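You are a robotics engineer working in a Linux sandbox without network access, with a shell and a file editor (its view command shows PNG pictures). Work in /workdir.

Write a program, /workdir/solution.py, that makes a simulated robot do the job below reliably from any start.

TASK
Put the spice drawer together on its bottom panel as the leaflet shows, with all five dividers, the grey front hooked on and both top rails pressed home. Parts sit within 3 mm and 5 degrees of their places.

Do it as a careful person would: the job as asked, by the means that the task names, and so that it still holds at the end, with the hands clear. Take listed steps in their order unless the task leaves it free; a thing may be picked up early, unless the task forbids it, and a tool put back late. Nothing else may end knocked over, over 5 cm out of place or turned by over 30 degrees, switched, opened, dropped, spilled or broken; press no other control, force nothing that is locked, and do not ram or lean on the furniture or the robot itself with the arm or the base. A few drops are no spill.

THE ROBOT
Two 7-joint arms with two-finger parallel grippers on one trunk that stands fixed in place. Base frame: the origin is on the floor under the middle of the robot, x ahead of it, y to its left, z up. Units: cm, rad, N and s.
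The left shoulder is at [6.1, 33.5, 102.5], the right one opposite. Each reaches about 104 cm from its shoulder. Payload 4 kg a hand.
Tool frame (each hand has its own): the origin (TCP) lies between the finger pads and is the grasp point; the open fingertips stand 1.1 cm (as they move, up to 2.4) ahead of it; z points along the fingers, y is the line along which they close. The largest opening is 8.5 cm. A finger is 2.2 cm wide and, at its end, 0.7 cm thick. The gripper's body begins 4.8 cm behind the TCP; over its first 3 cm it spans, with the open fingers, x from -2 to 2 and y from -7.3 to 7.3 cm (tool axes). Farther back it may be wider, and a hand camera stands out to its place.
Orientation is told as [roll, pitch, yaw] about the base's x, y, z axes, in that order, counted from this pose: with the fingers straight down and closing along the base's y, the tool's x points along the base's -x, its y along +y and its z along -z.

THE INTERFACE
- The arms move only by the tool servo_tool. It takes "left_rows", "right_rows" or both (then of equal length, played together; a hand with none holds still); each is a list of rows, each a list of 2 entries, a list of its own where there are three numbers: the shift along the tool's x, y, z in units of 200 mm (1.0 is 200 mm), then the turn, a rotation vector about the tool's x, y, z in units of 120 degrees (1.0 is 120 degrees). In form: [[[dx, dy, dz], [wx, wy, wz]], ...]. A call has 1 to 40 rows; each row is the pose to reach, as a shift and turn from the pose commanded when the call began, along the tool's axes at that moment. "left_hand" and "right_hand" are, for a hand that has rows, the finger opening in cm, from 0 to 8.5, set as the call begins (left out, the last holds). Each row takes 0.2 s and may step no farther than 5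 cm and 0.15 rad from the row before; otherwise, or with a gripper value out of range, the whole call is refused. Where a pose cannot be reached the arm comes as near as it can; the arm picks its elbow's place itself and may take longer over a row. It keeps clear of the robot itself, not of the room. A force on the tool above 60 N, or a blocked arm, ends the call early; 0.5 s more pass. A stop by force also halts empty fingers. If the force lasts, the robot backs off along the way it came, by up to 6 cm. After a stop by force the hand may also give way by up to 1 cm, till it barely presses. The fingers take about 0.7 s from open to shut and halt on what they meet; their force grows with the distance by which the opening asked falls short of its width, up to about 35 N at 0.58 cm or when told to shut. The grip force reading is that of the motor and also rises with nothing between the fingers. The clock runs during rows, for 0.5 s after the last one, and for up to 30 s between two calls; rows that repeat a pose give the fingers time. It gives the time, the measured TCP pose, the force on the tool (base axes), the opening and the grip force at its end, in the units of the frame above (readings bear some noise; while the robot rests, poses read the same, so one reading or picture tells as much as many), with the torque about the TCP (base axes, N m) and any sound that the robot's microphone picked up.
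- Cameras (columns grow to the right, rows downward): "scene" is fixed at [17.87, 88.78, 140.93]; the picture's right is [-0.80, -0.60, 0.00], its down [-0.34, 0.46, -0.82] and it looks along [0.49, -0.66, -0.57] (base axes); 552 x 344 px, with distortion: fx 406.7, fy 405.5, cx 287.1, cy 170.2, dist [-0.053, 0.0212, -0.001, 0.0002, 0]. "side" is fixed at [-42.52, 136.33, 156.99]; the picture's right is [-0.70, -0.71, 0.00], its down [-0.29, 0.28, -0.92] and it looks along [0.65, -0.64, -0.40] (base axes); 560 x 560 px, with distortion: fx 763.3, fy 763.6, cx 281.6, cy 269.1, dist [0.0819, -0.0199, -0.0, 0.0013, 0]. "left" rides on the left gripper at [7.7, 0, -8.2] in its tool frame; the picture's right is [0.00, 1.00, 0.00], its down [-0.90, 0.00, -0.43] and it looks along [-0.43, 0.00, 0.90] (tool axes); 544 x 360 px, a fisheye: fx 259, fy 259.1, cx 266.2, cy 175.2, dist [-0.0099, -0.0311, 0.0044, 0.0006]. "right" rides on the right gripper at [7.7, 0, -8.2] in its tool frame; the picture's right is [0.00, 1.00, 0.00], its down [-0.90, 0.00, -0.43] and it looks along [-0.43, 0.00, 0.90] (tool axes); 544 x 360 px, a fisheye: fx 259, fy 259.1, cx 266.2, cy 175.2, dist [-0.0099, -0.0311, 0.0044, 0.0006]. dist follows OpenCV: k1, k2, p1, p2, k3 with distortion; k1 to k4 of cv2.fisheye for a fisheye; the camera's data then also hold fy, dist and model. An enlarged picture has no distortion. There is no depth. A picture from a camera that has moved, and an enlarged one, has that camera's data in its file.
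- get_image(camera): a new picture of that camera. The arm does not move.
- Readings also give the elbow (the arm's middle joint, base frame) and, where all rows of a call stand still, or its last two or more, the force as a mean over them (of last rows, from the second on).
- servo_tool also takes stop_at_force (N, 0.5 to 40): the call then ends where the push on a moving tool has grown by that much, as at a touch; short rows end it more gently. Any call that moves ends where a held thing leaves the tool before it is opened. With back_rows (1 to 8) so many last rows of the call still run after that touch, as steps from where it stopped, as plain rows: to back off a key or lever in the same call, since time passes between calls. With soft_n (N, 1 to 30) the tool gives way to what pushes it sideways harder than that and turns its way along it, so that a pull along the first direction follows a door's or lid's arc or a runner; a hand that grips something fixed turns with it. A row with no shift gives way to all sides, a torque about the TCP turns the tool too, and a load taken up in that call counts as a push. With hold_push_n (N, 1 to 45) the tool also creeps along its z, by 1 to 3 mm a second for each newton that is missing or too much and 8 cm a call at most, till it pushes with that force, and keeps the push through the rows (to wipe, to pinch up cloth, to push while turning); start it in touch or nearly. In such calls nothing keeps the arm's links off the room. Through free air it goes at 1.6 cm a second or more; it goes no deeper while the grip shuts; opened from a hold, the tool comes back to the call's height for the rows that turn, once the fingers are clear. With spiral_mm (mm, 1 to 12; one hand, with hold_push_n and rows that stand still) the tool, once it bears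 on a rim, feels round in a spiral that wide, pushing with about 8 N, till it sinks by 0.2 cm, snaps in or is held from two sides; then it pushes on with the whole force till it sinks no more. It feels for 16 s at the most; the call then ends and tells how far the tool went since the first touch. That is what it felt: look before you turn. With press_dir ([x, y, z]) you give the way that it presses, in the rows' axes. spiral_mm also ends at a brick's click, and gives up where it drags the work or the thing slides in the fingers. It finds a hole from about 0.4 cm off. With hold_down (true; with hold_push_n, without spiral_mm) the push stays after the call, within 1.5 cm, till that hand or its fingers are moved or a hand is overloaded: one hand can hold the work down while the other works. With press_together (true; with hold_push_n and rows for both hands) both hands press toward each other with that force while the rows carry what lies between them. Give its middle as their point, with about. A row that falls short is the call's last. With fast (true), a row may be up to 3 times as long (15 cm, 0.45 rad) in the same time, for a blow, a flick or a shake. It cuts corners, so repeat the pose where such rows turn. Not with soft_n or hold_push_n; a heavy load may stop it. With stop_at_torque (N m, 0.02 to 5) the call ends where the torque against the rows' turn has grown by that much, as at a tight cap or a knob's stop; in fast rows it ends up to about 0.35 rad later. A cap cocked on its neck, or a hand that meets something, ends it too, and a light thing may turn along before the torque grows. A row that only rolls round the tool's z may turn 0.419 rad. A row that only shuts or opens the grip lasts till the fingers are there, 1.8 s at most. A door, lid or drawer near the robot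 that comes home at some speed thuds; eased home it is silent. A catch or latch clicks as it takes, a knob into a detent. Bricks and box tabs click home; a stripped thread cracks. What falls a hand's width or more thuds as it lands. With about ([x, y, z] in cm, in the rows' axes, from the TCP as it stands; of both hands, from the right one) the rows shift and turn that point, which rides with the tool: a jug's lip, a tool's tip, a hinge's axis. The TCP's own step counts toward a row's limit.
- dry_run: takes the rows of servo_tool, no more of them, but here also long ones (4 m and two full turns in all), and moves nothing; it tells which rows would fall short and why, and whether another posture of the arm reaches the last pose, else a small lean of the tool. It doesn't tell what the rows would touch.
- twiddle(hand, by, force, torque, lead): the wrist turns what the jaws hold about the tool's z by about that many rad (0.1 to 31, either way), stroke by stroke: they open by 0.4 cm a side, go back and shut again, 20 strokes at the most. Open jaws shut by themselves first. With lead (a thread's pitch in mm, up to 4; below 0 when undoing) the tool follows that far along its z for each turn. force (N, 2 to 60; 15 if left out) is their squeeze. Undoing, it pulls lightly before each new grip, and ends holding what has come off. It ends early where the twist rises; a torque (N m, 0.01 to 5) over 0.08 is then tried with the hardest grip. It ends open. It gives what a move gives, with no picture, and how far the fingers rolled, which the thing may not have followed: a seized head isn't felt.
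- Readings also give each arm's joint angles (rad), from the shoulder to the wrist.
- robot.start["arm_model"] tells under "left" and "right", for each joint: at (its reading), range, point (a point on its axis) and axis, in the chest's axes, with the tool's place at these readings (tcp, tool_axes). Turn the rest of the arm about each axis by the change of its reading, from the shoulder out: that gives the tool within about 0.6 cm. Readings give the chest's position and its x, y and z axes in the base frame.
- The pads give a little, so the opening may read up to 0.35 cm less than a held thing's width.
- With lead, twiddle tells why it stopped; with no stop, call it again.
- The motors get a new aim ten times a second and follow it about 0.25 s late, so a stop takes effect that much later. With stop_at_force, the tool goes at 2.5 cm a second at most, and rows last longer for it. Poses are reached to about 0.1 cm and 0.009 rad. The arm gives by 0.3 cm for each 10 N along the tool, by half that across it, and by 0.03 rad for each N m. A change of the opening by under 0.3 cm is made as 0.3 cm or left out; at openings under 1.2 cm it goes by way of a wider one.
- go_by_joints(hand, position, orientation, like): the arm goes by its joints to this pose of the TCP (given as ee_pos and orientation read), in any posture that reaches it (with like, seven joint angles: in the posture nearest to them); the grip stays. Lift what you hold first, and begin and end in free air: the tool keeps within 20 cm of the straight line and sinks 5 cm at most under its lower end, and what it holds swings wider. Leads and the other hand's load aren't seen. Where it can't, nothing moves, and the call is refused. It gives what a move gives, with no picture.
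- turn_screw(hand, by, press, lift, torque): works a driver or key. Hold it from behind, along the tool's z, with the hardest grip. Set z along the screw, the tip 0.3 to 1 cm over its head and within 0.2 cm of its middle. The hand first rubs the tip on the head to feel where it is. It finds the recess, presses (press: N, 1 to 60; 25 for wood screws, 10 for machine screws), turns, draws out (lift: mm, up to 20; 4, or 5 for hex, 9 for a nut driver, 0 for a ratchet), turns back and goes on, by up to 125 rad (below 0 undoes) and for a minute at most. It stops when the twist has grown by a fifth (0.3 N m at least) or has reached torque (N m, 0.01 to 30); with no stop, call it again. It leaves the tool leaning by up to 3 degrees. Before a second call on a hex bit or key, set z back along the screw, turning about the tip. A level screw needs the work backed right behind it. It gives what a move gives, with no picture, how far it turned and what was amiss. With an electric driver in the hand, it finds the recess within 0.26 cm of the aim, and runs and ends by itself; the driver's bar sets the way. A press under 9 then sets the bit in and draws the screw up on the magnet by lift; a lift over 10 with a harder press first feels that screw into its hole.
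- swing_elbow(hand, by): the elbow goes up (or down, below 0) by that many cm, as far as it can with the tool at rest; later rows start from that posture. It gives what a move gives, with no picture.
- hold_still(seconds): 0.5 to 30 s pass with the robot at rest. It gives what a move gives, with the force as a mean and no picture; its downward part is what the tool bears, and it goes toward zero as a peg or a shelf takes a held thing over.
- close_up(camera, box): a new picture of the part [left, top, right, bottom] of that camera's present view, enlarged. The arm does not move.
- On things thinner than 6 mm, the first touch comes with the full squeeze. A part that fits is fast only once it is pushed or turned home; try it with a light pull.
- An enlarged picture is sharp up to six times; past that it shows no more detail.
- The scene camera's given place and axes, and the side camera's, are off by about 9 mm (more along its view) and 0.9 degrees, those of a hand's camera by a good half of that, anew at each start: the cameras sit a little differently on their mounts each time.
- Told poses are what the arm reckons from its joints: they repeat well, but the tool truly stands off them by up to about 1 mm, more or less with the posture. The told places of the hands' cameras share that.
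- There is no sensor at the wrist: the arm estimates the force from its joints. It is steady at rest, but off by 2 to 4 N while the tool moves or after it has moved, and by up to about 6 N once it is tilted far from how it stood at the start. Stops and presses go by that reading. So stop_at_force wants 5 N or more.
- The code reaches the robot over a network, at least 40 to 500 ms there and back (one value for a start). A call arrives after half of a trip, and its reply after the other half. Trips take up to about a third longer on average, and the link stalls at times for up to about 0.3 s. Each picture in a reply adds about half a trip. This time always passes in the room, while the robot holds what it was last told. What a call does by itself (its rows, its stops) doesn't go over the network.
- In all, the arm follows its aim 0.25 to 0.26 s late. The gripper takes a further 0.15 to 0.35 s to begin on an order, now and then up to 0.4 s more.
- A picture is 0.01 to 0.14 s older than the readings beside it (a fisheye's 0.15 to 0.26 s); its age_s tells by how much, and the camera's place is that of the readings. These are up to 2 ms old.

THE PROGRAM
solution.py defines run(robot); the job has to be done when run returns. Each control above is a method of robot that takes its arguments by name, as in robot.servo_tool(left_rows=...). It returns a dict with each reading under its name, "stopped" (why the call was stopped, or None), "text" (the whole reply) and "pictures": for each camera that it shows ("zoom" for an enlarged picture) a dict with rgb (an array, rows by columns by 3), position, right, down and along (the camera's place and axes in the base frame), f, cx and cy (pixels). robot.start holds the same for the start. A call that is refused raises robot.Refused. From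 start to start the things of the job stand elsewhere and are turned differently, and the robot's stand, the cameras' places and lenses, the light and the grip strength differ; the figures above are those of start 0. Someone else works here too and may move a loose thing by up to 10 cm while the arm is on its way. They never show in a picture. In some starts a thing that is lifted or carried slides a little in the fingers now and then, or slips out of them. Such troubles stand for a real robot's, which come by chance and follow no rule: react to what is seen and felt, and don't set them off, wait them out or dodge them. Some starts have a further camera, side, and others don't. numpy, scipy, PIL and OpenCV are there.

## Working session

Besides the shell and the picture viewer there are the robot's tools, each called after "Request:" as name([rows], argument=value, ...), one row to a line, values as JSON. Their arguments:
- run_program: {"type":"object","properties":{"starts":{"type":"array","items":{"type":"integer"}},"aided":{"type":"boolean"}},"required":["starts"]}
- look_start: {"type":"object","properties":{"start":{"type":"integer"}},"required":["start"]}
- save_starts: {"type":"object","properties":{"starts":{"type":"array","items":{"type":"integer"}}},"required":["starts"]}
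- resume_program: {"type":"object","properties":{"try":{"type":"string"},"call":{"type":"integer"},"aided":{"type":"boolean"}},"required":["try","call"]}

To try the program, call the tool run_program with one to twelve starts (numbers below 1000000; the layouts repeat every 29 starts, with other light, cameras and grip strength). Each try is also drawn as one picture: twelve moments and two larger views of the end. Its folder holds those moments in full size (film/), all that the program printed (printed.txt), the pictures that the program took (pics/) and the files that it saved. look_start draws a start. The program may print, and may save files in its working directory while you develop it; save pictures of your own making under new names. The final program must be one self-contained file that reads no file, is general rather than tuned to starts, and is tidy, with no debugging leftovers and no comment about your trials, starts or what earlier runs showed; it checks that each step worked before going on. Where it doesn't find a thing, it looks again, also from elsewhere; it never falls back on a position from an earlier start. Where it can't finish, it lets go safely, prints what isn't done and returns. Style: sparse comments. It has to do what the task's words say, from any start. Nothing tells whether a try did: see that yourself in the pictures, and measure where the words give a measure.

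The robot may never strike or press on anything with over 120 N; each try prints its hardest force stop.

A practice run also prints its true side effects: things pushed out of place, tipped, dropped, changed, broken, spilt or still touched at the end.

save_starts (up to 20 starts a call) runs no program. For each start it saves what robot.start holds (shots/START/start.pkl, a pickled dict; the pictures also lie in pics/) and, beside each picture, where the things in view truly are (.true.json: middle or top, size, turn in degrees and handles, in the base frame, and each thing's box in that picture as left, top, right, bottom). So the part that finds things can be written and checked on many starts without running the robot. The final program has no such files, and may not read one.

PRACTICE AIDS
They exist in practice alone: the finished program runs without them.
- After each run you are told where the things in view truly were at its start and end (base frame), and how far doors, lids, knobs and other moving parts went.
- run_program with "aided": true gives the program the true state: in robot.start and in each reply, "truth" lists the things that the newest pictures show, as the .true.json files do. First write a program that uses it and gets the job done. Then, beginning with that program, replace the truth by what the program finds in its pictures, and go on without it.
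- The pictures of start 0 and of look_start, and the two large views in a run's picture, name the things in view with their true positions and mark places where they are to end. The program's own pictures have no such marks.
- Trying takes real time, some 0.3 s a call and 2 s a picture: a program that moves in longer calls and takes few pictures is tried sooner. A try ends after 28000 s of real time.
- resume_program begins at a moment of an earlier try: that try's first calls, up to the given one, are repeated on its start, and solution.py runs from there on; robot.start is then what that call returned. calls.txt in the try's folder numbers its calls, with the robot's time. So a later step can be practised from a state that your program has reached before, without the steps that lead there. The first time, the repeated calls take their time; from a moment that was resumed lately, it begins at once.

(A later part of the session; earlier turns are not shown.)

Request:
run_program(starts=[125,126,127,128,129,130,131,132,133,134,135,136])

```text
start 125: the program ran to its end; ended at 819 s after 482 calls; force stops 0; side effects: none; picture: runs/025_start125/film.png
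truly, at the start (base frame, cm): drawer bottom middle [60.1, 27.1, 75.2], turned -170.0 degrees; drawer side middle [60.1, 60.7, 78.0], turned -66.0 degrees; drawer end middle [61.8, 56.7, 77.6], turned 114.0 degrees; dark divider middle [62.2, 4.8, 77.3], turned -92.0 degrees; drawer side middle [63.6, 52.8, 78.0], turned 114.0 degrees; drawer end middle [65.4, 48.8, 77.6], turned -66.0 degrees; dark divider middle [61.9, -2.6, 77.3], turned -92.0 degrees; light divider middle [62.3, 8.5, 77.3], turned -92.0 degrees; light divider middle [62.0, 1.1, 77.3], turned -92.0 degrees; light divider middle [61.7, -6.3, 77.3], turned -92.0 degrees; grey shaker front middle [67.0, 75.0, 78.4], turned -90.0 degrees; walnut top rail middle [61.0, -15.0, 74.6], turned -87.0 degrees; walnut top rail middle [66.5, -23.5, 74.6], turned -73.0 degrees; divider rack middle [62.0, 1.1, 75.1], turned -92.0 degrees; maple clamping caul middle [65.2, -58.3, 90.4], turned 89.0 degrees; board rack middle [62.7, 54.8, 75.1], turned -66.0 degrees
truly, at the end (base frame, cm): drawer bottom middle [60.4, 27.2, 75.2], turned -170.0 degrees; drawer side middle [71.6, 29.1, 78.4], turned -170.0 degrees; drawer end middle [62.2, 16.5, 78.0], turned 100.0 degrees; dark divider middle [63.9, 27.9, 77.7], turned -170.0 degrees; drawer side middle [49.2, 25.3, 78.4], turned 10.0 degrees; drawer end middle [58.6, 38.0, 78.0], turned -80.0 degrees; dark divider middle [56.8, 26.7, 77.7], turned -170.0 degrees; light divider middle [61.3, 21.9, 77.7], turned -80.0 degrees; light divider middle [59.5, 32.5, 77.7], turned -80.0 degrees; light divider middle [60.4, 27.2, 77.7], turned -80.0 degrees; grey shaker front middle [58.2, 40.4, 78.5], turned -80.0 degrees; walnut top rail middle [71.6, 29.1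, 81.5], turned -170.0 degrees; walnut top rail middle [49.2, 25.3, 81.5], turned 10.0 degrees; maple clamping caul middle [65.2, -58.3, 90.4], turned 89.0 degrees; maple clamping caul middle [72.1, -58.7, 90.4], turned 89.0 degrees; board rack middle [62.8, 54.7, 75.1], turned -66.0 degrees
The drawer is assembled.
calls 482 t 818.6

start 126: the program ran to its end; ended at 863 s after 510 calls; force stops 0; side effects: none; picture: runs/025_start126/film.png
truly, at the start (base frame, cm): drawer bottom middle [68.0, 14.1, 75.2], turned -8.0 degrees; drawer side middle [71.3, 46.3, 78.0], turned -92.0 degrees; drawer end middle [71.2, 41.9, 77.6], turned 88.0 degrees; dark divider middle [65.7, -7.2, 77.3], turned -89.0 degrees; drawer side middle [71.0, 37.6, 78.0], turned 88.0 degrees; drawer end middle [70.8, 33.2, 77.6], turned -92.0 degrees; dark divider middle [65.9, -14.6, 77.3], turned -89.0 degrees; light divider middle [65.7, -3.5, 77.3], turned -89.0 degrees; light divider middle [65.8, -10.9, 77.3], turned -89.0 degrees; light divider middle [65.9, -18.3, 77.3], turned -89.0 degrees; grey shaker front middle [75.7, 61.2, 78.4], turned -68.0 degrees; walnut top rail middle [70.5, -27.2, 74.6], turned -78.0 degrees; walnut top rail middle [72.3, -33.6, 74.6], turned 90.0 degrees; divider rack middle [65.8, -10.9, 75.1], turned -89.0 degrees; board rack middle [71.1, 39.7, 75.1], turned -92.0 degrees
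truly, at the end (base frame, cm): drawer bottom middle [63.1, 13.7, 75.2], turned -8.0 degrees; drawer side middle [74.3, 12.0, 78.4], turned 172.0 degrees; drawer end middle [61.5, 2.9, 78.0], turned 81.0 degrees; dark divider middle [66.7, 13.2, 77.7], turned 172.0 degrees; drawer side middle [51.9, 15.4, 78.4], turned -8.0 degrees; drawer end middle [64.7, 24.5, 78.0], turned -98.0 degrees; dark divider middle [59.6, 14.2, 77.7], turned -8.0 degrees; light divider middle [63.1, 13.7, 77.7], turned -98.0 degrees; light divider middle [63.9, 19.0, 77.7], turned -98.0 degrees; light divider middle [62.3, 8.3, 77.7], turned -98.0 degrees; grey shaker front middle [65.3, 26.9, 78.5], turned -98.0 degrees; walnut top rail middle [52.0, 15.4, 81.5], turned -8.0 degrees; walnut top rail middle [74.3, 12.0, 81.5], turned 172.0 degrees; maple clamping caul middle [70.2, -68.3, 90.4], turned 89.0 degrees; board rack middle [71.1, 39.5, 75.1], turned -92.0 degrees; maple clamping caul middle [77.1, -68.7, 90.4], turned 89.0 degrees
The drawer is assembled.
calls 510 t 863.0

start 127: the program ran to its end; ended at 1070 s after 496 calls; force stops 0; side effects: none; picture: runs/025_start127/film.png
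truly, at the start (base frame, cm): drawer bottom middle [72.7, 14.9, 75.2], turned 11.0 degrees; drawer side middle [69.9, 48.1, 78.0], turned -91.0 degrees; drawer end middle [69.8, 43.7, 77.6], turned 89.0 degrees; dark divider middle [73.3, -7.9, 77.3], turned -94.0 degrees; drawer side middle [69.7, 39.4, 78.0], turned 89.0 degrees; drawer end middle [69.7, 35.0, 77.6], turned -91.0 degrees; dark divider middle [72.8, -15.3, 77.3], turned -94.0 degrees; light divider middle [73.6, -4.2, 77.3], turned -94.0 degrees; light divider middle [73.1, -11.6, 77.3], turned -94.0 degrees; light divider middle [72.6, -19.0, 77.3], turned -94.0 degrees; grey shaker front middle [74.3, 62.7, 78.4], turned -81.0 degrees; walnut top rail middle [74.5, -24.0, 74.6], turned -90.0 degrees; walnut top rail middle [69.5, -33.2, 74.6], turned 116.0 degrees; divider rack middle [73.1, -11.6, 75.1], turned -94.0 degrees; maple clamping caul middle [75.2, -68.3, 90.4], turned 89.0 degrees
truly, at the end (base frame, cm): drawer bottom middle [68.9, 14.6, 75.2], turned 9.0 degrees; drawer side middle [80.1, 16.5, 78.4], turned -171.0 degrees; drawer end middle [70.7, 3.9, 78.0], turned 99.0 degrees; dark divider middle [65.4, 14.0, 77.7], turned -171.0 degrees; drawer side middle [57.7, 12.9, 78.4], turned 9.0 degrees; drawer end middle [67.2, 25.4, 78.0], turned -81.0 degrees; dark divider middle [72.5, 15.2, 77.7], turned -171.0 degrees; light divider middle [68.1, 20.0, 77.7], turned -81.0 degrees; light divider middle [69.8, 9.3, 77.7], turned -81.0 degrees; light divider middle [68.9, 14.6, 77.7], turned -81.0 degrees; grey shaker front middle [66.8, 27.8, 78.5], turned -81.0 degrees; walnut top rail middle [80.1, 16.5, 81.5], turned -171.0 degrees; walnut top rail middle [57.7, 12.9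, 81.5], turned -171.0 degrees; board rack middle [69.8, 41.3, 75.1], turned -91.0 degrees; maple clamping caul middle [75.2, -68.3, 90.4], turned 89.0 degrees; maple clamping caul middle [82.1, -68.7, 90.4], turned 89.0 degrees
The drawer is assembled.
calls 496 t 1069.4

start 128: the program ran to its end; ended at 876 s after 452 calls; force stops 0; side effects: none; picture: runs/025_start128/film.png
truly, at the start (base frame, cm): drawer bottom middle [67.8, 17.0, 75.2], turned -87.0 degrees; drawer side middle [69.5, 47.0, 78.0], turned -96.0 degrees; drawer end middle [69.0, 42.7, 77.6], turned 84.0 degrees; dark divider middle [66.2, -4.6, 77.3], turned -81.0 degrees; drawer side middle [68.6, 38.4, 78.0], turned 84.0 degrees; drawer end middle [68.2, 34.0, 77.6], turned -96.0 degrees; dark divider middle [67.3, -11.9, 77.3], turned -81.0 degrees; light divider middle [65.6, -1.0, 77.3], turned -81.0 degrees; light divider middle [66.7, -8.3, 77.3], turned -81.0 degrees; light divider middle [67.9, -15.6, 77.3], turned -81.0 degrees; grey shaker front middle [83.9, 57.8, 78.4], turned -98.0 degrees; walnut top rail middle [62.6, -21.8, 74.6], turned -89.0 degrees; walnut top rail middle [77.5, -31.9, 74.6], turned -84.0 degrees; divider rack middle [66.7, -8.3, 75.1], turned -81.0 degrees
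truly, at the end (base frame, cm): drawer bottom middle [65.3, 17.0, 75.2], turned -87.0 degrees; drawer side middle [64.7, 28.4, 78.4], turned -87.0 degrees; drawer end middle [54.4, 16.5, 78.0], turned 3.0 degrees; dark divider middle [65.1, 20.6, 77.7], turned -87.0 degrees; drawer side middle [65.8, 5.7, 78.4], turned 93.0 degrees; drawer end middle [76.2, 17.6, 78.0], turned -177.0 degrees; dark divider middle [65.5, 13.5, 77.7], turned -87.0 degrees; light divider middle [70.7, 17.3, 77.7], turned -177.0 degrees; light divider middle [65.3, 17.1, 77.7], turned -177.0 degrees; light divider middle [59.9, 16.8, 77.7], turned 3.0 degrees; grey shaker front middle [51.9, 16.5, 78.5], turned 3.0 degrees; walnut top rail middle [64.7, 28.4, 81.5], turned -87.0 degrees; walnut top rail middle [65.8, 5.7, 81.5], turned -87.0 degrees; maple clamping caul middle [70.2, -68.2, 90.4], turned 89.0 degrees; board rack middle [68.8, 40.5, 75.1], turned -96.0 degrees; maple clamping caul middle [77.2, -68.7, 90.4], turned 89.0 degrees
The drawer is assembled.
calls 452 t 875.8

start 129: the program ran to its end; ended at 867 s after 522 calls; force stops 0; side effects: none; picture: runs/025_start129/film.png
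truly, at the start (base frame, cm): drawer bottom middle [72.0, 19.4, 75.2], turned 0.0 degrees; drawer side middle [65.6, 51.4, 78.0], turned -88.0 degrees; drawer end middle [65.8, 47.1, 77.6], turned 92.0 degrees; dark divider middle [72.6, -2.4, 77.3], turned -90.0 degrees; drawer side middle [65.9, 42.8, 78.0], turned 92.0 degrees; drawer end middle [66.1, 38.4, 77.6], turned -88.0 degrees; dark divider middle [72.7, -9.8, 77.3], turned -90.0 degrees; light divider middle [72.6, 1.3, 77.3], turned -90.0 degrees; light divider middle [72.6, -6.1, 77.3], turned -90.0 degrees; light divider middle [72.7, -13.5, 77.3], turned -90.0 degrees; grey shaker front middle [64.2, 64.0, 78.4], turned 113.0 degrees; walnut top rail middle [70.9, -18.1, 74.6], turned -88.0 degrees; walnut top rail middle [72.2, -26.5, 74.6], turned 77.0 degrees; divider rack middle [72.6, -6.1, 75.1], turned -90.0 degrees
truly, at the end (base frame, cm): drawer bottom middle [65.5, 19.3, 75.2], turned 0.0 degrees; drawer side middle [76.8, 19.2, 78.4], turned 180.0 degrees; drawer end middle [65.4, 8.4, 78.0], turned 90.0 degrees; dark divider middle [61.9, 19.3, 77.7], turned 180.0 degrees; drawer side middle [54.2, 19.4, 78.4], turned 0.0 degrees; drawer end middle [65.6, 30.2, 78.0], turned -90.0 degrees; dark divider middle [69.1, 19.3, 77.7], turned 180.0 degrees; light divider middle [65.5, 24.7, 77.7], turned -90.0 degrees; light divider middle [65.5, 19.3, 77.7], turned -90.0 degrees; light divider middle [65.5, 13.9, 77.7], turned -90.0 degrees; grey shaker front middle [65.5, 6.0, 78.5], turned 90.0 degrees; walnut top rail middle [76.8, 19.2, 81.5], turned 180.0 degrees; walnut top rail middle [54.2, 19.4, 81.5], turned 180.0 degrees; maple clamping caul middle [70.2, -63.3, 90.4],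 turned 89.0 degrees; board rack middle [65.8, 44.8, 75.1], turned -88.0 degrees; maple clamping caul middle [77.1, -63.7, 90.4], turned 89.0 degrees
The drawer is assembled.
calls 522 t 867.2

start 130: the program ran to its end; ended at 1007 s after 470 calls; force stops 0; side effects: none; picture: runs/025_start130/film.png
truly, at the start (base frame, cm): drawer bottom middle [65.9, 15.0, 75.2], turned -89.0 degrees; drawer side middle [59.7, 45.4, 78.0], turned -100.0 degrees; drawer end middle [58.9, 41.2, 77.6], turned 80.0 degrees; dark divider middle [68.3, -7.2, 77.3], turned -81.0 degrees; drawer side middle [58.1, 36.9, 78.0], turned 80.0 degrees; drawer end middle [57.3, 32.6, 77.6], turned -100.0 degrees; dark divider middle [69.4, -14.5, 77.3], turned -81.0 degrees; light divider middle [67.7, -3.5, 77.3], turned -81.0 degrees; light divider middle [68.9, -10.8, 77.3], turned -81.0 degrees; light divider middle [70.0, -18.1, 77.3], turned -81.0 degrees; grey shaker front middle [59.1, 57.8, 78.4], turned -78.0 degrees; walnut top rail middle [62.1, -24.2, 74.6], turned -92.0 degrees; walnut top rail middle [60.4, -32.0, 74.6], turned -94.0 degrees; board rack middle [58.5, 39.0, 75.1], turned -100.0 degrees; divider rack middle [68.9, -10.8, 75.1], turned -81.0 degrees
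truly, at the end (base frame, cm): drawer bottom middle [64.8, 15.0, 75.2], turned -89.0 degrees; drawer side middle [64.5, 26.4, 78.4], turned -88.0 degrees; drawer end middle [53.9, 14.7, 78.0], turned 1.0 degrees; dark divider middle [64.7, 18.6, 77.7], turned -88.0 degrees; drawer side middle [65.1, 3.7, 78.4], turned 92.0 degrees; drawer end middle [75.7, 15.3, 78.0], turned -179.0 degrees; dark divider middle [64.9, 11.4, 77.7], turned -88.0 degrees; light divider middle [70.2, 15.2, 77.7], turned -179.0 degrees; light divider middle [64.8, 15.0, 77.7], turned -179.0 degrees; light divider middle [59.4, 14.9, 77.7], turned 1.0 degrees; grey shaker front middle [51.5, 14.7, 78.5], turned 1.0 degrees; walnut top rail middle [64.5, 26.4, 81.5], turned -88.0 degrees; walnut top rail middle [65.1, 3.7, 81.5], turned -88.0 degrees; maple clamping caul middle [65.2, -68.3, 90.4], turned 89.0 degrees; board rack middle [58.4, 38.8, 75.1], turned -99.0 degrees; maple clamping caul middle [72.1, -68.7, 90.4], turned 89.0 degrees
The drawer is assembled.
calls 470 t 1006.4

start 131: the program ran to its end; ended at 985 s after 491 calls; force stops 0; side effects: none; picture: runs/025_start131/film.png
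truly, at the start (base frame, cm): drawer bottom middle [67.8, 13.3, 75.2], turned -87.0 degrees; drawer side middle [65.9, 45.8, 78.0], turned -86.0 degrees; drawer end middle [66.2, 41.4, 77.6], turned 94.0 degrees; dark divider middle [70.7, -7.5, 77.3], turned -94.0 degrees; drawer side middle [66.5, 37.1, 78.0], turned 94.0 degrees; drawer end middle [66.8, 32.8, 77.6], turned -86.0 degrees; dark divider middle [70.1, -14.9, 77.3], turned -94.0 degrees; light divider middle [70.9, -3.8, 77.3], turned -94.0 degrees; light divider middle [70.4, -11.2, 77.3], turned -94.0 degrees; light divider middle [69.9, -18.6, 77.3], turned -94.0 degrees; grey shaker front middle [77.1, 62.8, 78.4], turned -71.0 degrees; walnut top rail middle [69.5, -24.5, 74.6], turned -89.0 degrees; walnut top rail middle [68.5, -31.4, 74.6], turned -107.0 degrees; divider rack middle [70.4, -11.2, 75.1], turned -94.0 degrees
truly, at the end (base frame, cm): drawer bottom middle [65.3, 13.1, 75.2], turned -87.0 degrees; drawer side middle [64.7, 24.5, 78.4], turned -87.0 degrees; drawer end middle [54.3, 12.6, 78.0], turned 3.0 degrees; dark divider middle [65.1, 16.7, 77.7], turned -87.0 degrees; drawer side middle [65.8, 1.8, 78.4], turned 93.0 degrees; drawer end middle [76.1, 13.7, 78.0], turned -177.0 degrees; dark divider middle [65.4, 9.5, 77.7], turned -87.0 degrees; light divider middle [70.6, 13.4, 77.7], turned -177.0 degrees; light divider middle [65.2, 13.2, 77.7], turned -177.0 degrees; light divider middle [59.9, 12.9, 77.7], turned 3.0 degrees; grey shaker front middle [51.9, 12.6, 78.5], turned 3.0 degrees; walnut top rail middle [64.7, 24.5, 81.5], turned -87.0 degrees; walnut top rail middle [65.8, 1.8, 81.5], turned -87.0 degrees; maple clamping caul middle [70.2, -68.3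, 90.4], turned 89.0 degrees; board rack middle [66.4, 39.3, 75.1], turned -86.0 degrees; maple clamping caul middle [77.1, -68.7, 90.4], turned 89.0 degrees
The drawer is assembled.
calls 491 t 985.1

start 132: the program ran to its end; ended at 930 s after 546 calls; force stops 0; side effects: none; picture: runs/025_start132/film.png
truly, at the start (base frame, cm): drawer bottom middle [66.7, 22.2, 75.2], turned -90.0 degrees; drawer side middle [70.1, 57.7, 78.0], turned -88.0 degrees; drawer end middle [70.2, 53.3, 77.6], turned 92.0 degrees; dark divider middle [65.2, 1.0, 77.3], turned -88.0 degrees; drawer side middle [70.4, 49.0, 78.0], turned 92.0 degrees; drawer end middle [70.6, 44.6, 77.6], turned -88.0 degrees; dark divider middle [65.4, -6.4, 77.3], turned -88.0 degrees; light divider middle [65.1, 4.7, 77.3], turned -88.0 degrees; light divider middle [65.3, -2.7, 77.3], turned -88.0 degrees; light divider middle [65.5, -10.1, 77.3], turned -88.0 degrees; grey shaker front middle [73.5, 72.8, 78.4], turned 69.0 degrees; walnut top rail middle [72.1, -15.8, 74.6], turned 90.0 degrees; walnut top rail middle [69.9, -21.4, 74.6], turned -94.0 degrees; divider rack middle [65.3, -2.7, 75.1], turned -88.0 degrees
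truly, at the end (base frame, cm): drawer bottom middle [63.6, 22.1, 75.2], turned -89.0 degrees; drawer side middle [63.4, 33.5, 78.4], turned -89.0 degrees; drawer end middle [52.7, 22.0, 78.0], turned 1.0 degrees; dark divider middle [63.7, 18.5, 77.7], turned -89.0 degrees; drawer side middle [63.7, 10.8, 78.4], turned 91.0 degrees; drawer end middle [74.5, 22.3, 78.0], turned -179.0 degrees; dark divider middle [63.6, 25.7, 77.7], turned -89.0 degrees; light divider middle [58.2, 22.1, 77.7], turned -179.0 degrees; light divider middle [69.0, 22.2, 77.7], turned -179.0 degrees; light divider middle [63.6, 22.1, 77.7], turned -179.0 degrees; grey shaker front middle [50.3, 22.0, 78.5], turned 1.0 degrees; walnut top rail middle [63.4, 33.5, 81.5], turned 91.0 degrees; walnut top rail middle [63.7, 10.8, 81.5], turned -89.0 degrees; maple clamping caul middle [70.2, -58.3, 90.4], turned 89.0 degrees; maple clamping caul middle [77.1, -58.7, 90.4], turned 89.0 degrees; board rack middle [70.3, 51.2, 75.1], turned -88.0 degrees
The drawer is assembled.
calls 546 t 929.5

start 133: the program ran to its end; ended at 482 s after 230 calls; force stops 0; side effects: none; picture: runs/025_start133/film.png
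truly, at the start (base frame, cm): drawer bottom middle [65.5, 14.7, 75.2], turned -88.0 degrees; drawer side middle [63.4, 49.5, 78.0], turned -64.0 degrees; drawer end middle [65.3, 45.6, 77.6], turned 116.0 degrees; dark divider middle [64.6, -6.7, 77.3], turned -91.0 degrees; drawer side middle [67.2, 41.7, 78.0], turned 116.0 degrees; drawer end middle [69.1, 37.8, 77.6], turned -64.0 degrees; dark divider middle [64.5, -14.1, 77.3], turned -91.0 degrees; light divider middle [64.7, -3.0, 77.3], turned -91.0 degrees; light divider middle [64.5, -10.4, 77.3], turned -91.0 degrees; light divider middle [64.4, -17.8, 77.3], turned -91.0 degrees; grey shaker front middle [72.8, 67.7, 78.4], turned 96.0 degrees; walnut top rail middle [62.6, -23.1, 74.6], turned -94.0 degrees; walnut top rail middle [62.6, -29.9, 74.6], turned -86.0 degrees; divider rack middle [64.5, -10.4, 75.1], turned -91.0 degrees; maple clamping caul middle [65.2, -68.2, 90.4], turned 89.0 degrees; board rack middle [66.3, 43.6, 75.1], turned -64.0 degrees
truly, at the end (base frame, cm): drawer bottom middle [65.6, 14.8, 75.2], turned -88.0 degrees; drawer side middle [65.2, 26.1, 78.4], turned -88.0 degrees; drawer end middle [65.3, 45.6, 77.6], turned 116.0 degrees; dark divider middle [64.6, -6.7, 77.3], turned -91.0 degrees; drawer side middle [66.4, 3.5, 79.6], turned 92.0 degrees; drawer end middle [69.1, 37.7, 77.6], turned -64.0 degrees; dark divider middle [64.5, -14.1, 77.3], turned -91.0 degrees; light divider middle [64.7, -3.0, 77.3], turned -91.0 degrees; light divider middle [64.5, -10.4, 77.3], turned -91.0 degrees; light divider middle [64.4, -17.8, 77.3], turned -91.0 degrees; grey shaker front middle [72.8, 67.7, 78.4], turned 96.0 degrees; walnut top rail middle [62.6, -23.1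, 74.6], turned -94.0 degrees; walnut top rail middle [62.6, -29.9, 74.6], turned -86.0 degrees; maple clamping caul middle [65.2, -68.2, 90.4], turned 89.0 degrees; board rack middle [66.3, 43.6, 75.1], turned -64.0 degrees; maple clamping caul middle [72.2, -68.7, 90.4], turned 89.0 degrees
Trying again: the side slid in the fingers.
Trying again: the side is not where it was.
Trying again: the side slid in the fingers.
Trying again: the side slid in the fingers.
Trying again: the fingers did not close on the side.
Not done: a side was not found. Still to fit: 1 side, 2 end, 2 dark, 3 light, 1 front, 2 rail.
calls 230 t 481.7

start 134: the program ran to its end; ended at 966 s after 498 calls; force stops 0; side effects: none; picture: runs/025_start134/film.png
truly, at the start (base frame, cm): drawer bottom middle [70.8, 24.9, 75.2], turned -85.0 degrees; drawer side middle [74.9, 57.7, 78.0], turned -96.0 degrees; drawer end middle [74.5, 53.4, 77.6], turned 84.0 degrees; dark divider middle [68.0, 4.1, 77.3], turned -91.0 degrees; drawer side middle [74.0, 49.0, 78.0], turned 84.0 degrees; drawer end middle [73.5, 44.7, 77.6], turned -96.0 degrees; dark divider middle [67.8, -3.3, 77.3], turned -91.0 degrees; light divider middle [68.1, 7.8, 77.3], turned -91.0 degrees; light divider middle [67.9, 0.4, 77.3], turned -91.0 degrees; light divider middle [67.7, -7.0, 77.3], turned -91.0 degrees; grey shaker front middle [71.3, 70.6, 78.4], turned -107.0 degrees; walnut top rail middle [67.6, -14.1, 74.6], turned -82.0 degrees; walnut top rail middle [74.5, -23.3, 74.6], turned -111.0 degrees; divider rack middle [67.9, 0.4, 75.1], turned -91.0 degrees
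truly, at the end (base frame, cm): drawer bottom middle [65.2, 24.6, 75.2], turned -85.0 degrees; drawer side middle [64.2, 35.9, 78.4], turned -85.0 degrees; drawer end middle [54.3, 23.7, 78.0], turned 5.0 degrees; dark divider middle [65.5, 21.0, 77.7], turned -85.0 degrees; drawer side middle [66.2, 13.3, 78.4], turned 95.0 degrees; drawer end middle [76.1, 25.6, 78.0], turned -175.0 degrees; dark divider middle [64.9, 28.2, 77.7], turned -85.0 degrees; light divider middle [65.2, 24.6, 77.7], turned -175.0 degrees; light divider middle [70.6, 25.1, 77.7], turned -175.0 degrees; light divider middle [59.8, 24.2, 77.7], turned -175.0 degrees; grey shaker front middle [51.9, 23.6, 78.5], turned 5.0 degrees; walnut top rail middle [64.2, 35.9, 81.5], turned -85.0 degrees; walnut top rail middle [66.2, 13.3, 81.5], turned -85.0 degrees; maple clamping caul middle [75.2, -58.3, 90.4], turned 89.0 degrees; maple clamping caul middle [82.1, -58.7, 90.4], turned 89.0 degrees; board rack middle [74.2, 51.3, 75.1], turned -96.0 degrees
The drawer is assembled.
calls 498 t 965.9

start 135: the program ran to its end; ended at 287 s after 157 calls; force stops 0; side effects: none; picture: runs/025_start135/film.png
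truly, at the start (base frame, cm): drawer bottom middle [66.8, 23.3, 75.2], turned -88.0 degrees; drawer side middle [67.9, 58.0, 78.0], turned -84.0 degrees; drawer end middle [68.3, 53.6, 77.6], turned 96.0 degrees; dark divider middle [71.9, 2.2, 77.3], turned -87.0 degrees; drawer side middle [68.7, 49.3, 78.0], turned 96.0 degrees; drawer end middle [69.2, 45.0, 77.6], turned -84.0 degrees; dark divider middle [72.3, -5.2, 77.3], turned -87.0 degrees; light divider middle [71.7, 5.9, 77.3], turned -87.0 degrees; light divider middle [72.1, -1.5, 77.3], turned -87.0 degrees; light divider middle [72.5, -8.9, 77.3], turned -87.0 degrees; grey shaker front middle [75.4, 68.3, 78.4], turned -87.0 degrees; walnut top rail middle [74.3, -16.9, 74.6], turned -93.0 degrees; walnut top rail middle [73.3, -23.7, 74.6], turned 104.0 degrees; divider rack middle [72.1, -1.5, 75.1], turned -87.0 degrees; board rack middle [68.5, 51.5, 75.1], turned -84.0 degrees
truly, at the end (base frame, cm): drawer bottom middle [64.2, 23.1, 75.2], turned -88.0 degrees; drawer side middle [63.8, 34.5, 78.4], turned -88.0 degrees; drawer end middle [68.3, 53.6, 77.6], turned 96.0 degrees; dark divider middle [71.9, 2.2, 77.3], turned -87.0 degrees; drawer side middle [64.2, 8.6, 76.8], turned 122.0 degrees; drawer end middle [69.2, 44.9, 77.6], turned -84.0 degrees; dark divider middle [72.3, -5.2, 77.3], turned -87.0 degrees; light divider middle [71.7, 5.8, 77.3], turned -86.0 degrees; light divider middle [72.1, -1.5, 77.3], turned -87.0 degrees; light divider middle [72.5, -8.9, 77.3], turned -87.0 degrees; grey shaker front middle [75.4, 68.3, 78.4], turned -87.0 degrees; walnut top rail middle [74.3, -16.9, 74.6], turned -93.0 degrees; walnut top rail middle [73.3, -23.7, 74.6], turned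 104.0 degrees; maple clamping caul middle [70.2, -58.3, 90.4], turned 89.0 degrees; maple clamping caul middle [77.1, -58.7, 90.4], turned 89.0 degrees; board rack middle [68.5, 51.4, 75.1], turned -84.0 degrees
Trying again: the side slipped out of the left hand.
Trying again: the side is not where it was.
Not done: a side was not found. Still to fit: 1 side, 2 end, 2 dark, 3 light, 1 front, 2 rail.
calls 157 t 286.8

start 136: the program ran to its end; ended at 922 s after 514 calls; force stops 0; side effects: none; picture: runs/025_start136/film.png
truly, at the start (base frame, cm): drawer bottom middle [58.9, 8.2, 75.2], turned -90.0 degrees; drawer side middle [58.5, 39.6, 78.0], turned -90.0 degrees; drawer end middle [58.5, 35.3, 77.6], turned 90.0 degrees; dark divider middle [58.9, -12.1, 77.3], turned -92.0 degrees; drawer side middle [58.5, 30.9, 78.0], turned 90.0 degrees; drawer end middle [58.5, 26.6, 77.6], turned -90.0 degrees; dark divider middle [58.7, -19.5, 77.3], turned -92.0 degrees; light divider middle [59.0, -8.4, 77.3], turned -92.0 degrees; light divider middle [58.8, -15.8, 77.3], turned -92.0 degrees; light divider middle [58.5, -23.2, 77.3], turned -92.0 degrees; grey shaker front middle [58.0, 53.1, 78.4], turned -90.0 degrees; walnut top rail middle [53.4, -27.6, 74.6], turned -90.0 degrees; walnut top rail middle [69.5, -36.2, 74.6], turned 85.0 degrees; divider rack middle [58.8, -15.8, 75.1], turned -92.0 degrees; maple clamping caul middle [60.2, -73.2, 90.4], turned 89.0 degrees; maple clamping caul middle [67.2, -73.7, 90.4], turned 89.0 degrees
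truly, at the end (base frame, cm): drawer bottom middle [59.2, 8.4, 75.2], turned -91.0 degrees; drawer side middle [59.3, 19.7, 78.4], turned -90.0 degrees; drawer end middle [48.3, 8.5, 78.0], turned -1.0 degrees; dark divider middle [59.2, 12.0, 77.7], turned -91.0 degrees; drawer side middle [59.1, -3.0, 78.4], turned 89.0 degrees; drawer end middle [70.1, 8.3, 78.0], turned 179.0 degrees; dark divider middle [59.1, 4.8, 77.7], turned -91.0 degrees; light divider middle [64.6, 8.3, 77.7], turned 179.0 degrees; light divider middle [59.2, 8.4, 77.7], turned 179.0 degrees; light divider middle [53.8, 8.4, 77.7], turned -1.0 degrees; grey shaker front middle [72.5, 8.2, 78.5], turned 179.0 degrees; walnut top rail middle [59.3, 19.7, 81.5], turned -90.0 degrees; walnut top rail middle [59.1, -2.9, 81.5], turned 89.0 degrees; maple clamping caul middle [60.2, -73.2, 90.4], turned 89.0 degrees; board rack middle [58.5, 33.0, 75.1], turned -90.0 degrees; maple clamping caul middle [67.2, -73.7, 90.4], turned 89.0 degrees
Trying again: the end slid in the fingers.
The drawer is assembled.
calls 514 t 921.5
```

```bash
cd /workdir && grep -n "fit_next" runs/025_start133/trace.txt | head; awk '/fit_next/{c++} c>=2' runs/025_start133/trace.txt | grep -v "cand\|locate" | cut -c1-230 | head -120
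```

```text
20:[28 t=73] fit_next(side) ...
40:[64 t=139] fit_next(side) ...
52:[83 t=173] fit_next(side) ...
102:[137 t=285] fit_next(side) ...
112:[152 t=310] fit_next(side) ...
122:[167 t=331] fit_next(side) ...
179:  [167-229] fit_next(side) RAISED Trouble: a side was not found
[64 t=139] fit_next(side) ...
  [64-64] plan(side) -> left side@[67.32 41.68 74.84]/26.1 -> [66.13  3.32 75.23]/2.4 cost 0.1 G [-0.8  0.   5.6] tilt 0.70 
  [67-67] confirm(side@[67.32 41.68 74.84]/26.1, view) -> True side@[67.3  41.65 74.8 ]/26.1 0.95 true 
  [73-73] measure_hold(left, (view)) -> True [1.0] [67.26 41.56 76.8 ] true 
  [67-73] take(left, side@[67.3  41.65 74.8 ]/26.1, [-0.84  0.    5.6 ]/0.0) -> None F [ 0.   0.5 -1.6] M [ 0.   -0.08 -0.14] w 1.33
  [77-77] measure_hold(left, (view,view)) -> True [0.95, 0.93] [66.29  3.39 78.25] true 
  [75-77] sight(left) -> True hold [  0.6  -0.   -6.3   0.3 -11.9   1.3] base [-1.3 -0.  -0.2 -2. ]
[77 t=161] put_back(left) ...
    !! call 80 servo_tool: stopped in row 3 (left hand): the held thing left the tool; the commanded pose is now the measured one []
  [77-80] put_back(left) RAISED Slipped: the side slipped out of the left hand
  [77-83] recover(left, side@[66.29  3.39 78.25]/2.5, [  0.   -11.35   1.2 ]/-0.0) -> False 
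[83 t=173] fit_next(side) ...
  [83-83] plan(side) -> left side@[67.29 41.59 74.81]/26.2 -> [65.98  3.31 75.18]/2.3 cost 0.1 G [-0.8  0.   5.6] tilt 0.70 
  [85-85] confirm(side@[67.29 41.59 74.81]/26.2, view) RAISED Trouble: the side is not where it was
  [85-88] recover(left, side@[67.15 41.53 75.53]/-154.0, [  0.   -11.35   1.2 ]/-0.0) -> False 
  [88-90] view_of((66.540,41.222)) -> view 
  [90-92] view_of((73.517,37.715)) -> view 
  [92-94] view_of((57.517,37.715)) -> view 
  [94-96] view_of((73.517,52.715)) -> view 
  [96-98] view_of((57.517,52.715)) -> view 
  [98-100] view_of((73.517,22.715)) -> view 
  [100-102] view_of((57.517,22.715)) -> view 
  [102-104] view_of((73.517,67.715)) -> view 
  [104-106] view_of((57.517,67.715)) -> view 
  [106-108] view_of((87.517,37.715)) -> view 
  [108-110] view_of((66.507,1.396)) -> view 
  [110-112] view_of((87.517,52.715)) -> view 
  [112-115] view_of((73.517,7.715)) -> view 
  [115-117] view_of((57.517,7.715)) -> view 
  [117-119] view_of((87.517,22.715)) -> view 
  [119-123] view_of((87.517,67.715)) -> view 
  [123-126] view_of((64.327,99.768)) -> view 
  [126-128] view_of((73.226,115.063)) -> view 
  [128-130] view_of((73.517,82.715)) -> view 
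  [130-132] view_of((57.517,82.715)) -> view 
  [132-135] view_of((87.517,7.715)) -> view 
  [135-137] view_of((73.517,-7.285)) -> view 
  found (end@[65.41 45.56 74.82]/26.1,end@[69.24 37.74 74.82]/-153.9,side@[60.3  26.32 74.79]/2.1)
[137 t=285] fit_next(side) ...
  [137-137] plan(side) -> left side@[60.3  26.32 74.79]/2.1 -> [65.98  3.31 75.18]/2.3 cost 0.1 G [-0.8  0.   5.6] tilt 0.70 
  [139-139] confirm(side@[60.3  26.32 74.79]/2.1, view) -> True side@[60.28 25.87 74.8 ]/2.7 0.90 true 
  [145-145] measure_hold(left, (view)) -> False [0.52] [60.23 25.88 77.29] true 
  [139-145] take(left, side@[60.28 25.87 74.8 ]/2.7, [-0.84  0.    5.6 ]/0.0) RAISED Slipped: the side slid in the fingers
[145 t=299] put_back(left) ...
  [146-147] settle(left, [60.23 25.85 76.8 ]/2.8) -> None [-0.1 -0.1  0.6 -1.   2.4 -0.1]
  [149-149] measure_hold(left, (view)) -> True [0.96] [60.28 25.88 74.58] true 
  [147-149] sink(left, [60.23 25.85 74.8 ]/2.8, glance) -> True miss [-0.6  0.  -2.5  0.4 -4.6 -1.7] F [-0.2  2.   2.2] M [-0.04  0.23 -0.14] w 1.3
  [145-152] recover(left, side@[60.23 25.88 77.29]/3.0, [  0.   -11.35   1.2 ]/-0.0) -> False 
[152 t=310] fit_next(side) ...
  [152-152] plan(side) -> left side@[60.23 25.85 74.8 ]/2.8 -> [65.98  3.31 75.18]/2.3 cost 0.1 G [-0.8  0.   5.6] tilt 0.70 
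  [154-154] confirm(side@[60.23 25.85 74.8 ]/2.8, view) -> True side@[60.29 25.94 74.8 ]/2.6 0.91 true 
  [160-160] measure_hold(left, (view)) -> False [0.51] [60.22 26.   77.3 ] true 
  [154-160] take(left, side@[60.29 25.94 74.8 ]/2.6, [-0.84  0.    5.6 ]/0.0) RAISED Slipped: the side slid in the fingers
[160 t=321] put_back(left) ...
  [161-162] settle(left, [60.25 25.92 76.8 ]/2.7) -> None [ 0.2  0.1 -0.1 -1.8  5.7  0.1]
  [164-164] measure_hold(left, (view)) -> True [0.79] [60.35 25.97 74.34] true 
  [162-164] sink(left, [60.25 25.92 74.8 ]/2.7, glance) -> True miss [-0.1  0.3 -4.9 -2.   4.7  0.4] F [-2.   0.9 -0.9] M [-0.16 -0.12 -0.24] w 1.3
  [160-167] recover(left, side@[60.22 26.   77.3 ]/2.8, [  0.   -11.35   1.2 ]/-0.0) -> False 
[167 t=331] fit_next(side) ...
  [167-167] plan(side) -> left side@[60.25 25.92 74.8 ]/2.7 -> [65.98  3.31 75.18]/2.3 cost 0.1 G [-0.8  0.   5.6] tilt 0.70 
  [169-169] confirm(side@[60.25 25.92 74.8 ]/2.7, view) -> True side@[60.29 25.96 74.8 ]/2.4 0.89 true 
  [169-173] take(left, side@[60.29 25.96 74.8 ]/2.4, [-0.84  0.    5.6 ]/0.0) RAISED Trouble: the fingers did not close on the side
  [173-176] recover(left, side@[60.24 26.   74.8 ]/2.5, [  0.   -11.35   1.2 ]/-0.0) -> False 
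  [176-178] view_of((59.413,25.881)) -> view 
  [178-180] view_of((57.517,22.715)) -> view 
  [180-182] view_of((57.517,37.715)) -> view 
  [182-184] view_of((57.517,7.715)) -> view 
  [184-186] view_of((73.517,22.715)) -> view 
  [186-188] view_of((73.517,37.715)) -> view 
  [188-190] view_of((57.517,52.715)) -> view 
  [190-192] view_of((73.517,7.715)) -> view 
  [192-194] view_of((57.517,-7.285)) -> view 
  [194-196] view_of((67.513,26.722)) -> view 
  [196-198] view_of((73.517,52.715)) -> view 
  [198-200] view_of((73.517,-7.285)) -> view 
  [200-202] view_of((57.517,67.715)) -> view 
  [202-204] view_of((87.517,22.715)) -> view 
  [204-206] view_of((87.517,37.715)) -> view 
  [206-208] view_of((66.540,1.387)) -> view 
  [208-210] view_of((87.517,7.715)) -> view 
  [210-212] view_of((73.517,67.715)) -> view 
  [212-214] view_of((57.517,-22.285)) -> view 
  [214-216] view_of((87.517,52.715)) -> view 
  [216-220] view_of((73.517,-22.285)) -> view 
  [220-222] view_of((87.517,-7.285)) -> view 
  [222-225] view_of((57.517,82.715)) -> view 
  [225-227] view_of((87.517,67.715)) -> view 
  [227-229] view_of((64.834,99.618)) -> view 
  found (end@[69.15 37.79 74.81]/-153.9,end@[65.34 45.61 74.8 ]/26.1)
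  [167-229] fit_next(side) RAISED Trouble: a side was not found
```

```bash
cd /workdir && awk '/fit_next/{c++} c>=2' runs/025_start135/trace.txt | grep -v "cand\|locate" | cut -c1-230 | head -50
```

```text
[75 t=143] fit_next(side) ...
  [75-75] plan(side) -> left side@[68.9  49.51 74.86]/6.6 -> [64.98 11.89 75.24]/2.9 cost 0.1 G [-0.8  0.   5.6] tilt 0.70 
  [80-80] confirm(side@[68.9  49.51 74.86]/6.6, view) -> True side@[68.86 49.34 74.8 ]/6.7 0.92 true 
  [86-86] measure_hold(left, (view)) -> True [1.0] [68.83 49.33 77.31] true 
  [80-86] take(left, side@[68.86 49.34 74.8 ]/6.7, [-0.84  0.    5.6 ]/0.0) -> None F [ 0.4  1.  -0.2] M [ 0.11  0.06 -0.18] w 1.32
    !! call 87 servo_tool: stopped in row 15 (left hand): the held thing left the tool; the commanded pose is now the measured one []
  [87-90] recover(left, side@[68.83 49.33 77.31]/7.2, [  0.   -11.35   1.2 ]/0.0) -> True 
  [90-94] check(left, side@[68.83 49.33 77.31]/7.2, [  0.   -11.35   1.2 ]/0.0, False) -> False [ 56.5 373.2  -3.9   0.2  -0.6  79.8] true  
[94 t=170] fit_next(side) ...
  [94-94] plan(side) -> left side@[68.84 49.28 74.8 ]/7.1 -> [64.85 11.75 75.19]/2.5 cost 0.1 G [-0.8  0.   5.6] tilt 0.70 
  [96-96] confirm(side@[68.84 49.28 74.8 ]/7.1, view) RAISED Trouble: the side is not where it was
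  [96-99] recover(left, side@[68.79 49.34 75.49]/-173.4, [  0.   -11.35   1.2 ]/-0.0) -> False 
  [99-101] view_of((68.003,49.175)) -> view 
  [101-103] view_of((74.941,46.301)) -> view 
  [103-105] view_of((58.941,46.301)) -> view 
  [105-107] view_of((74.941,61.301)) -> view 
  [107-109] view_of((58.941,61.301)) -> view 
  [109-111] view_of((74.941,31.301)) -> view 
  [111-113] view_of((58.941,31.301)) -> view 
  [113-115] view_of((74.941,76.301)) -> view 
  [115-117] view_of((67.334,109.901)) -> view 
  [117-119] view_of((77.121,123.999)) -> view 
  [119-121] view_of((58.941,76.301)) -> view 
  [121-124] view_of((88.941,46.301)) -> view 
  [124-127] view_of((88.941,61.301)) -> view 
  [127-130] view_of((74.941,16.301)) -> view 
  [130-134] view_of((58.941,16.301)) -> view 
  [134-136] view_of((88.941,31.301)) -> view 
  [136-139] view_of((88.941,76.301)) -> view 
  [139-141] view_of((74.941,91.301)) -> view 
  [141-143] view_of((78.378,118.835)) -> view 
  [143-145] view_of((58.941,91.301)) -> view 
  [145-148] view_of((88.941,16.301)) -> view 
  [148-150] view_of((74.941,1.301)) -> view 
  [150-152] view_of((58.941,1.301)) -> view 
  [152-154] view_of((88.941,91.301)) -> view 
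  [154-156] view_of((88.941,1.301)) -> view 
  found (end@[68.38 53.78 74.83]/6.8,end@[69.4  45.1  74.84]/-173.2)
  [94-156] fit_next(side) RAISED Trouble: a side was not found
```

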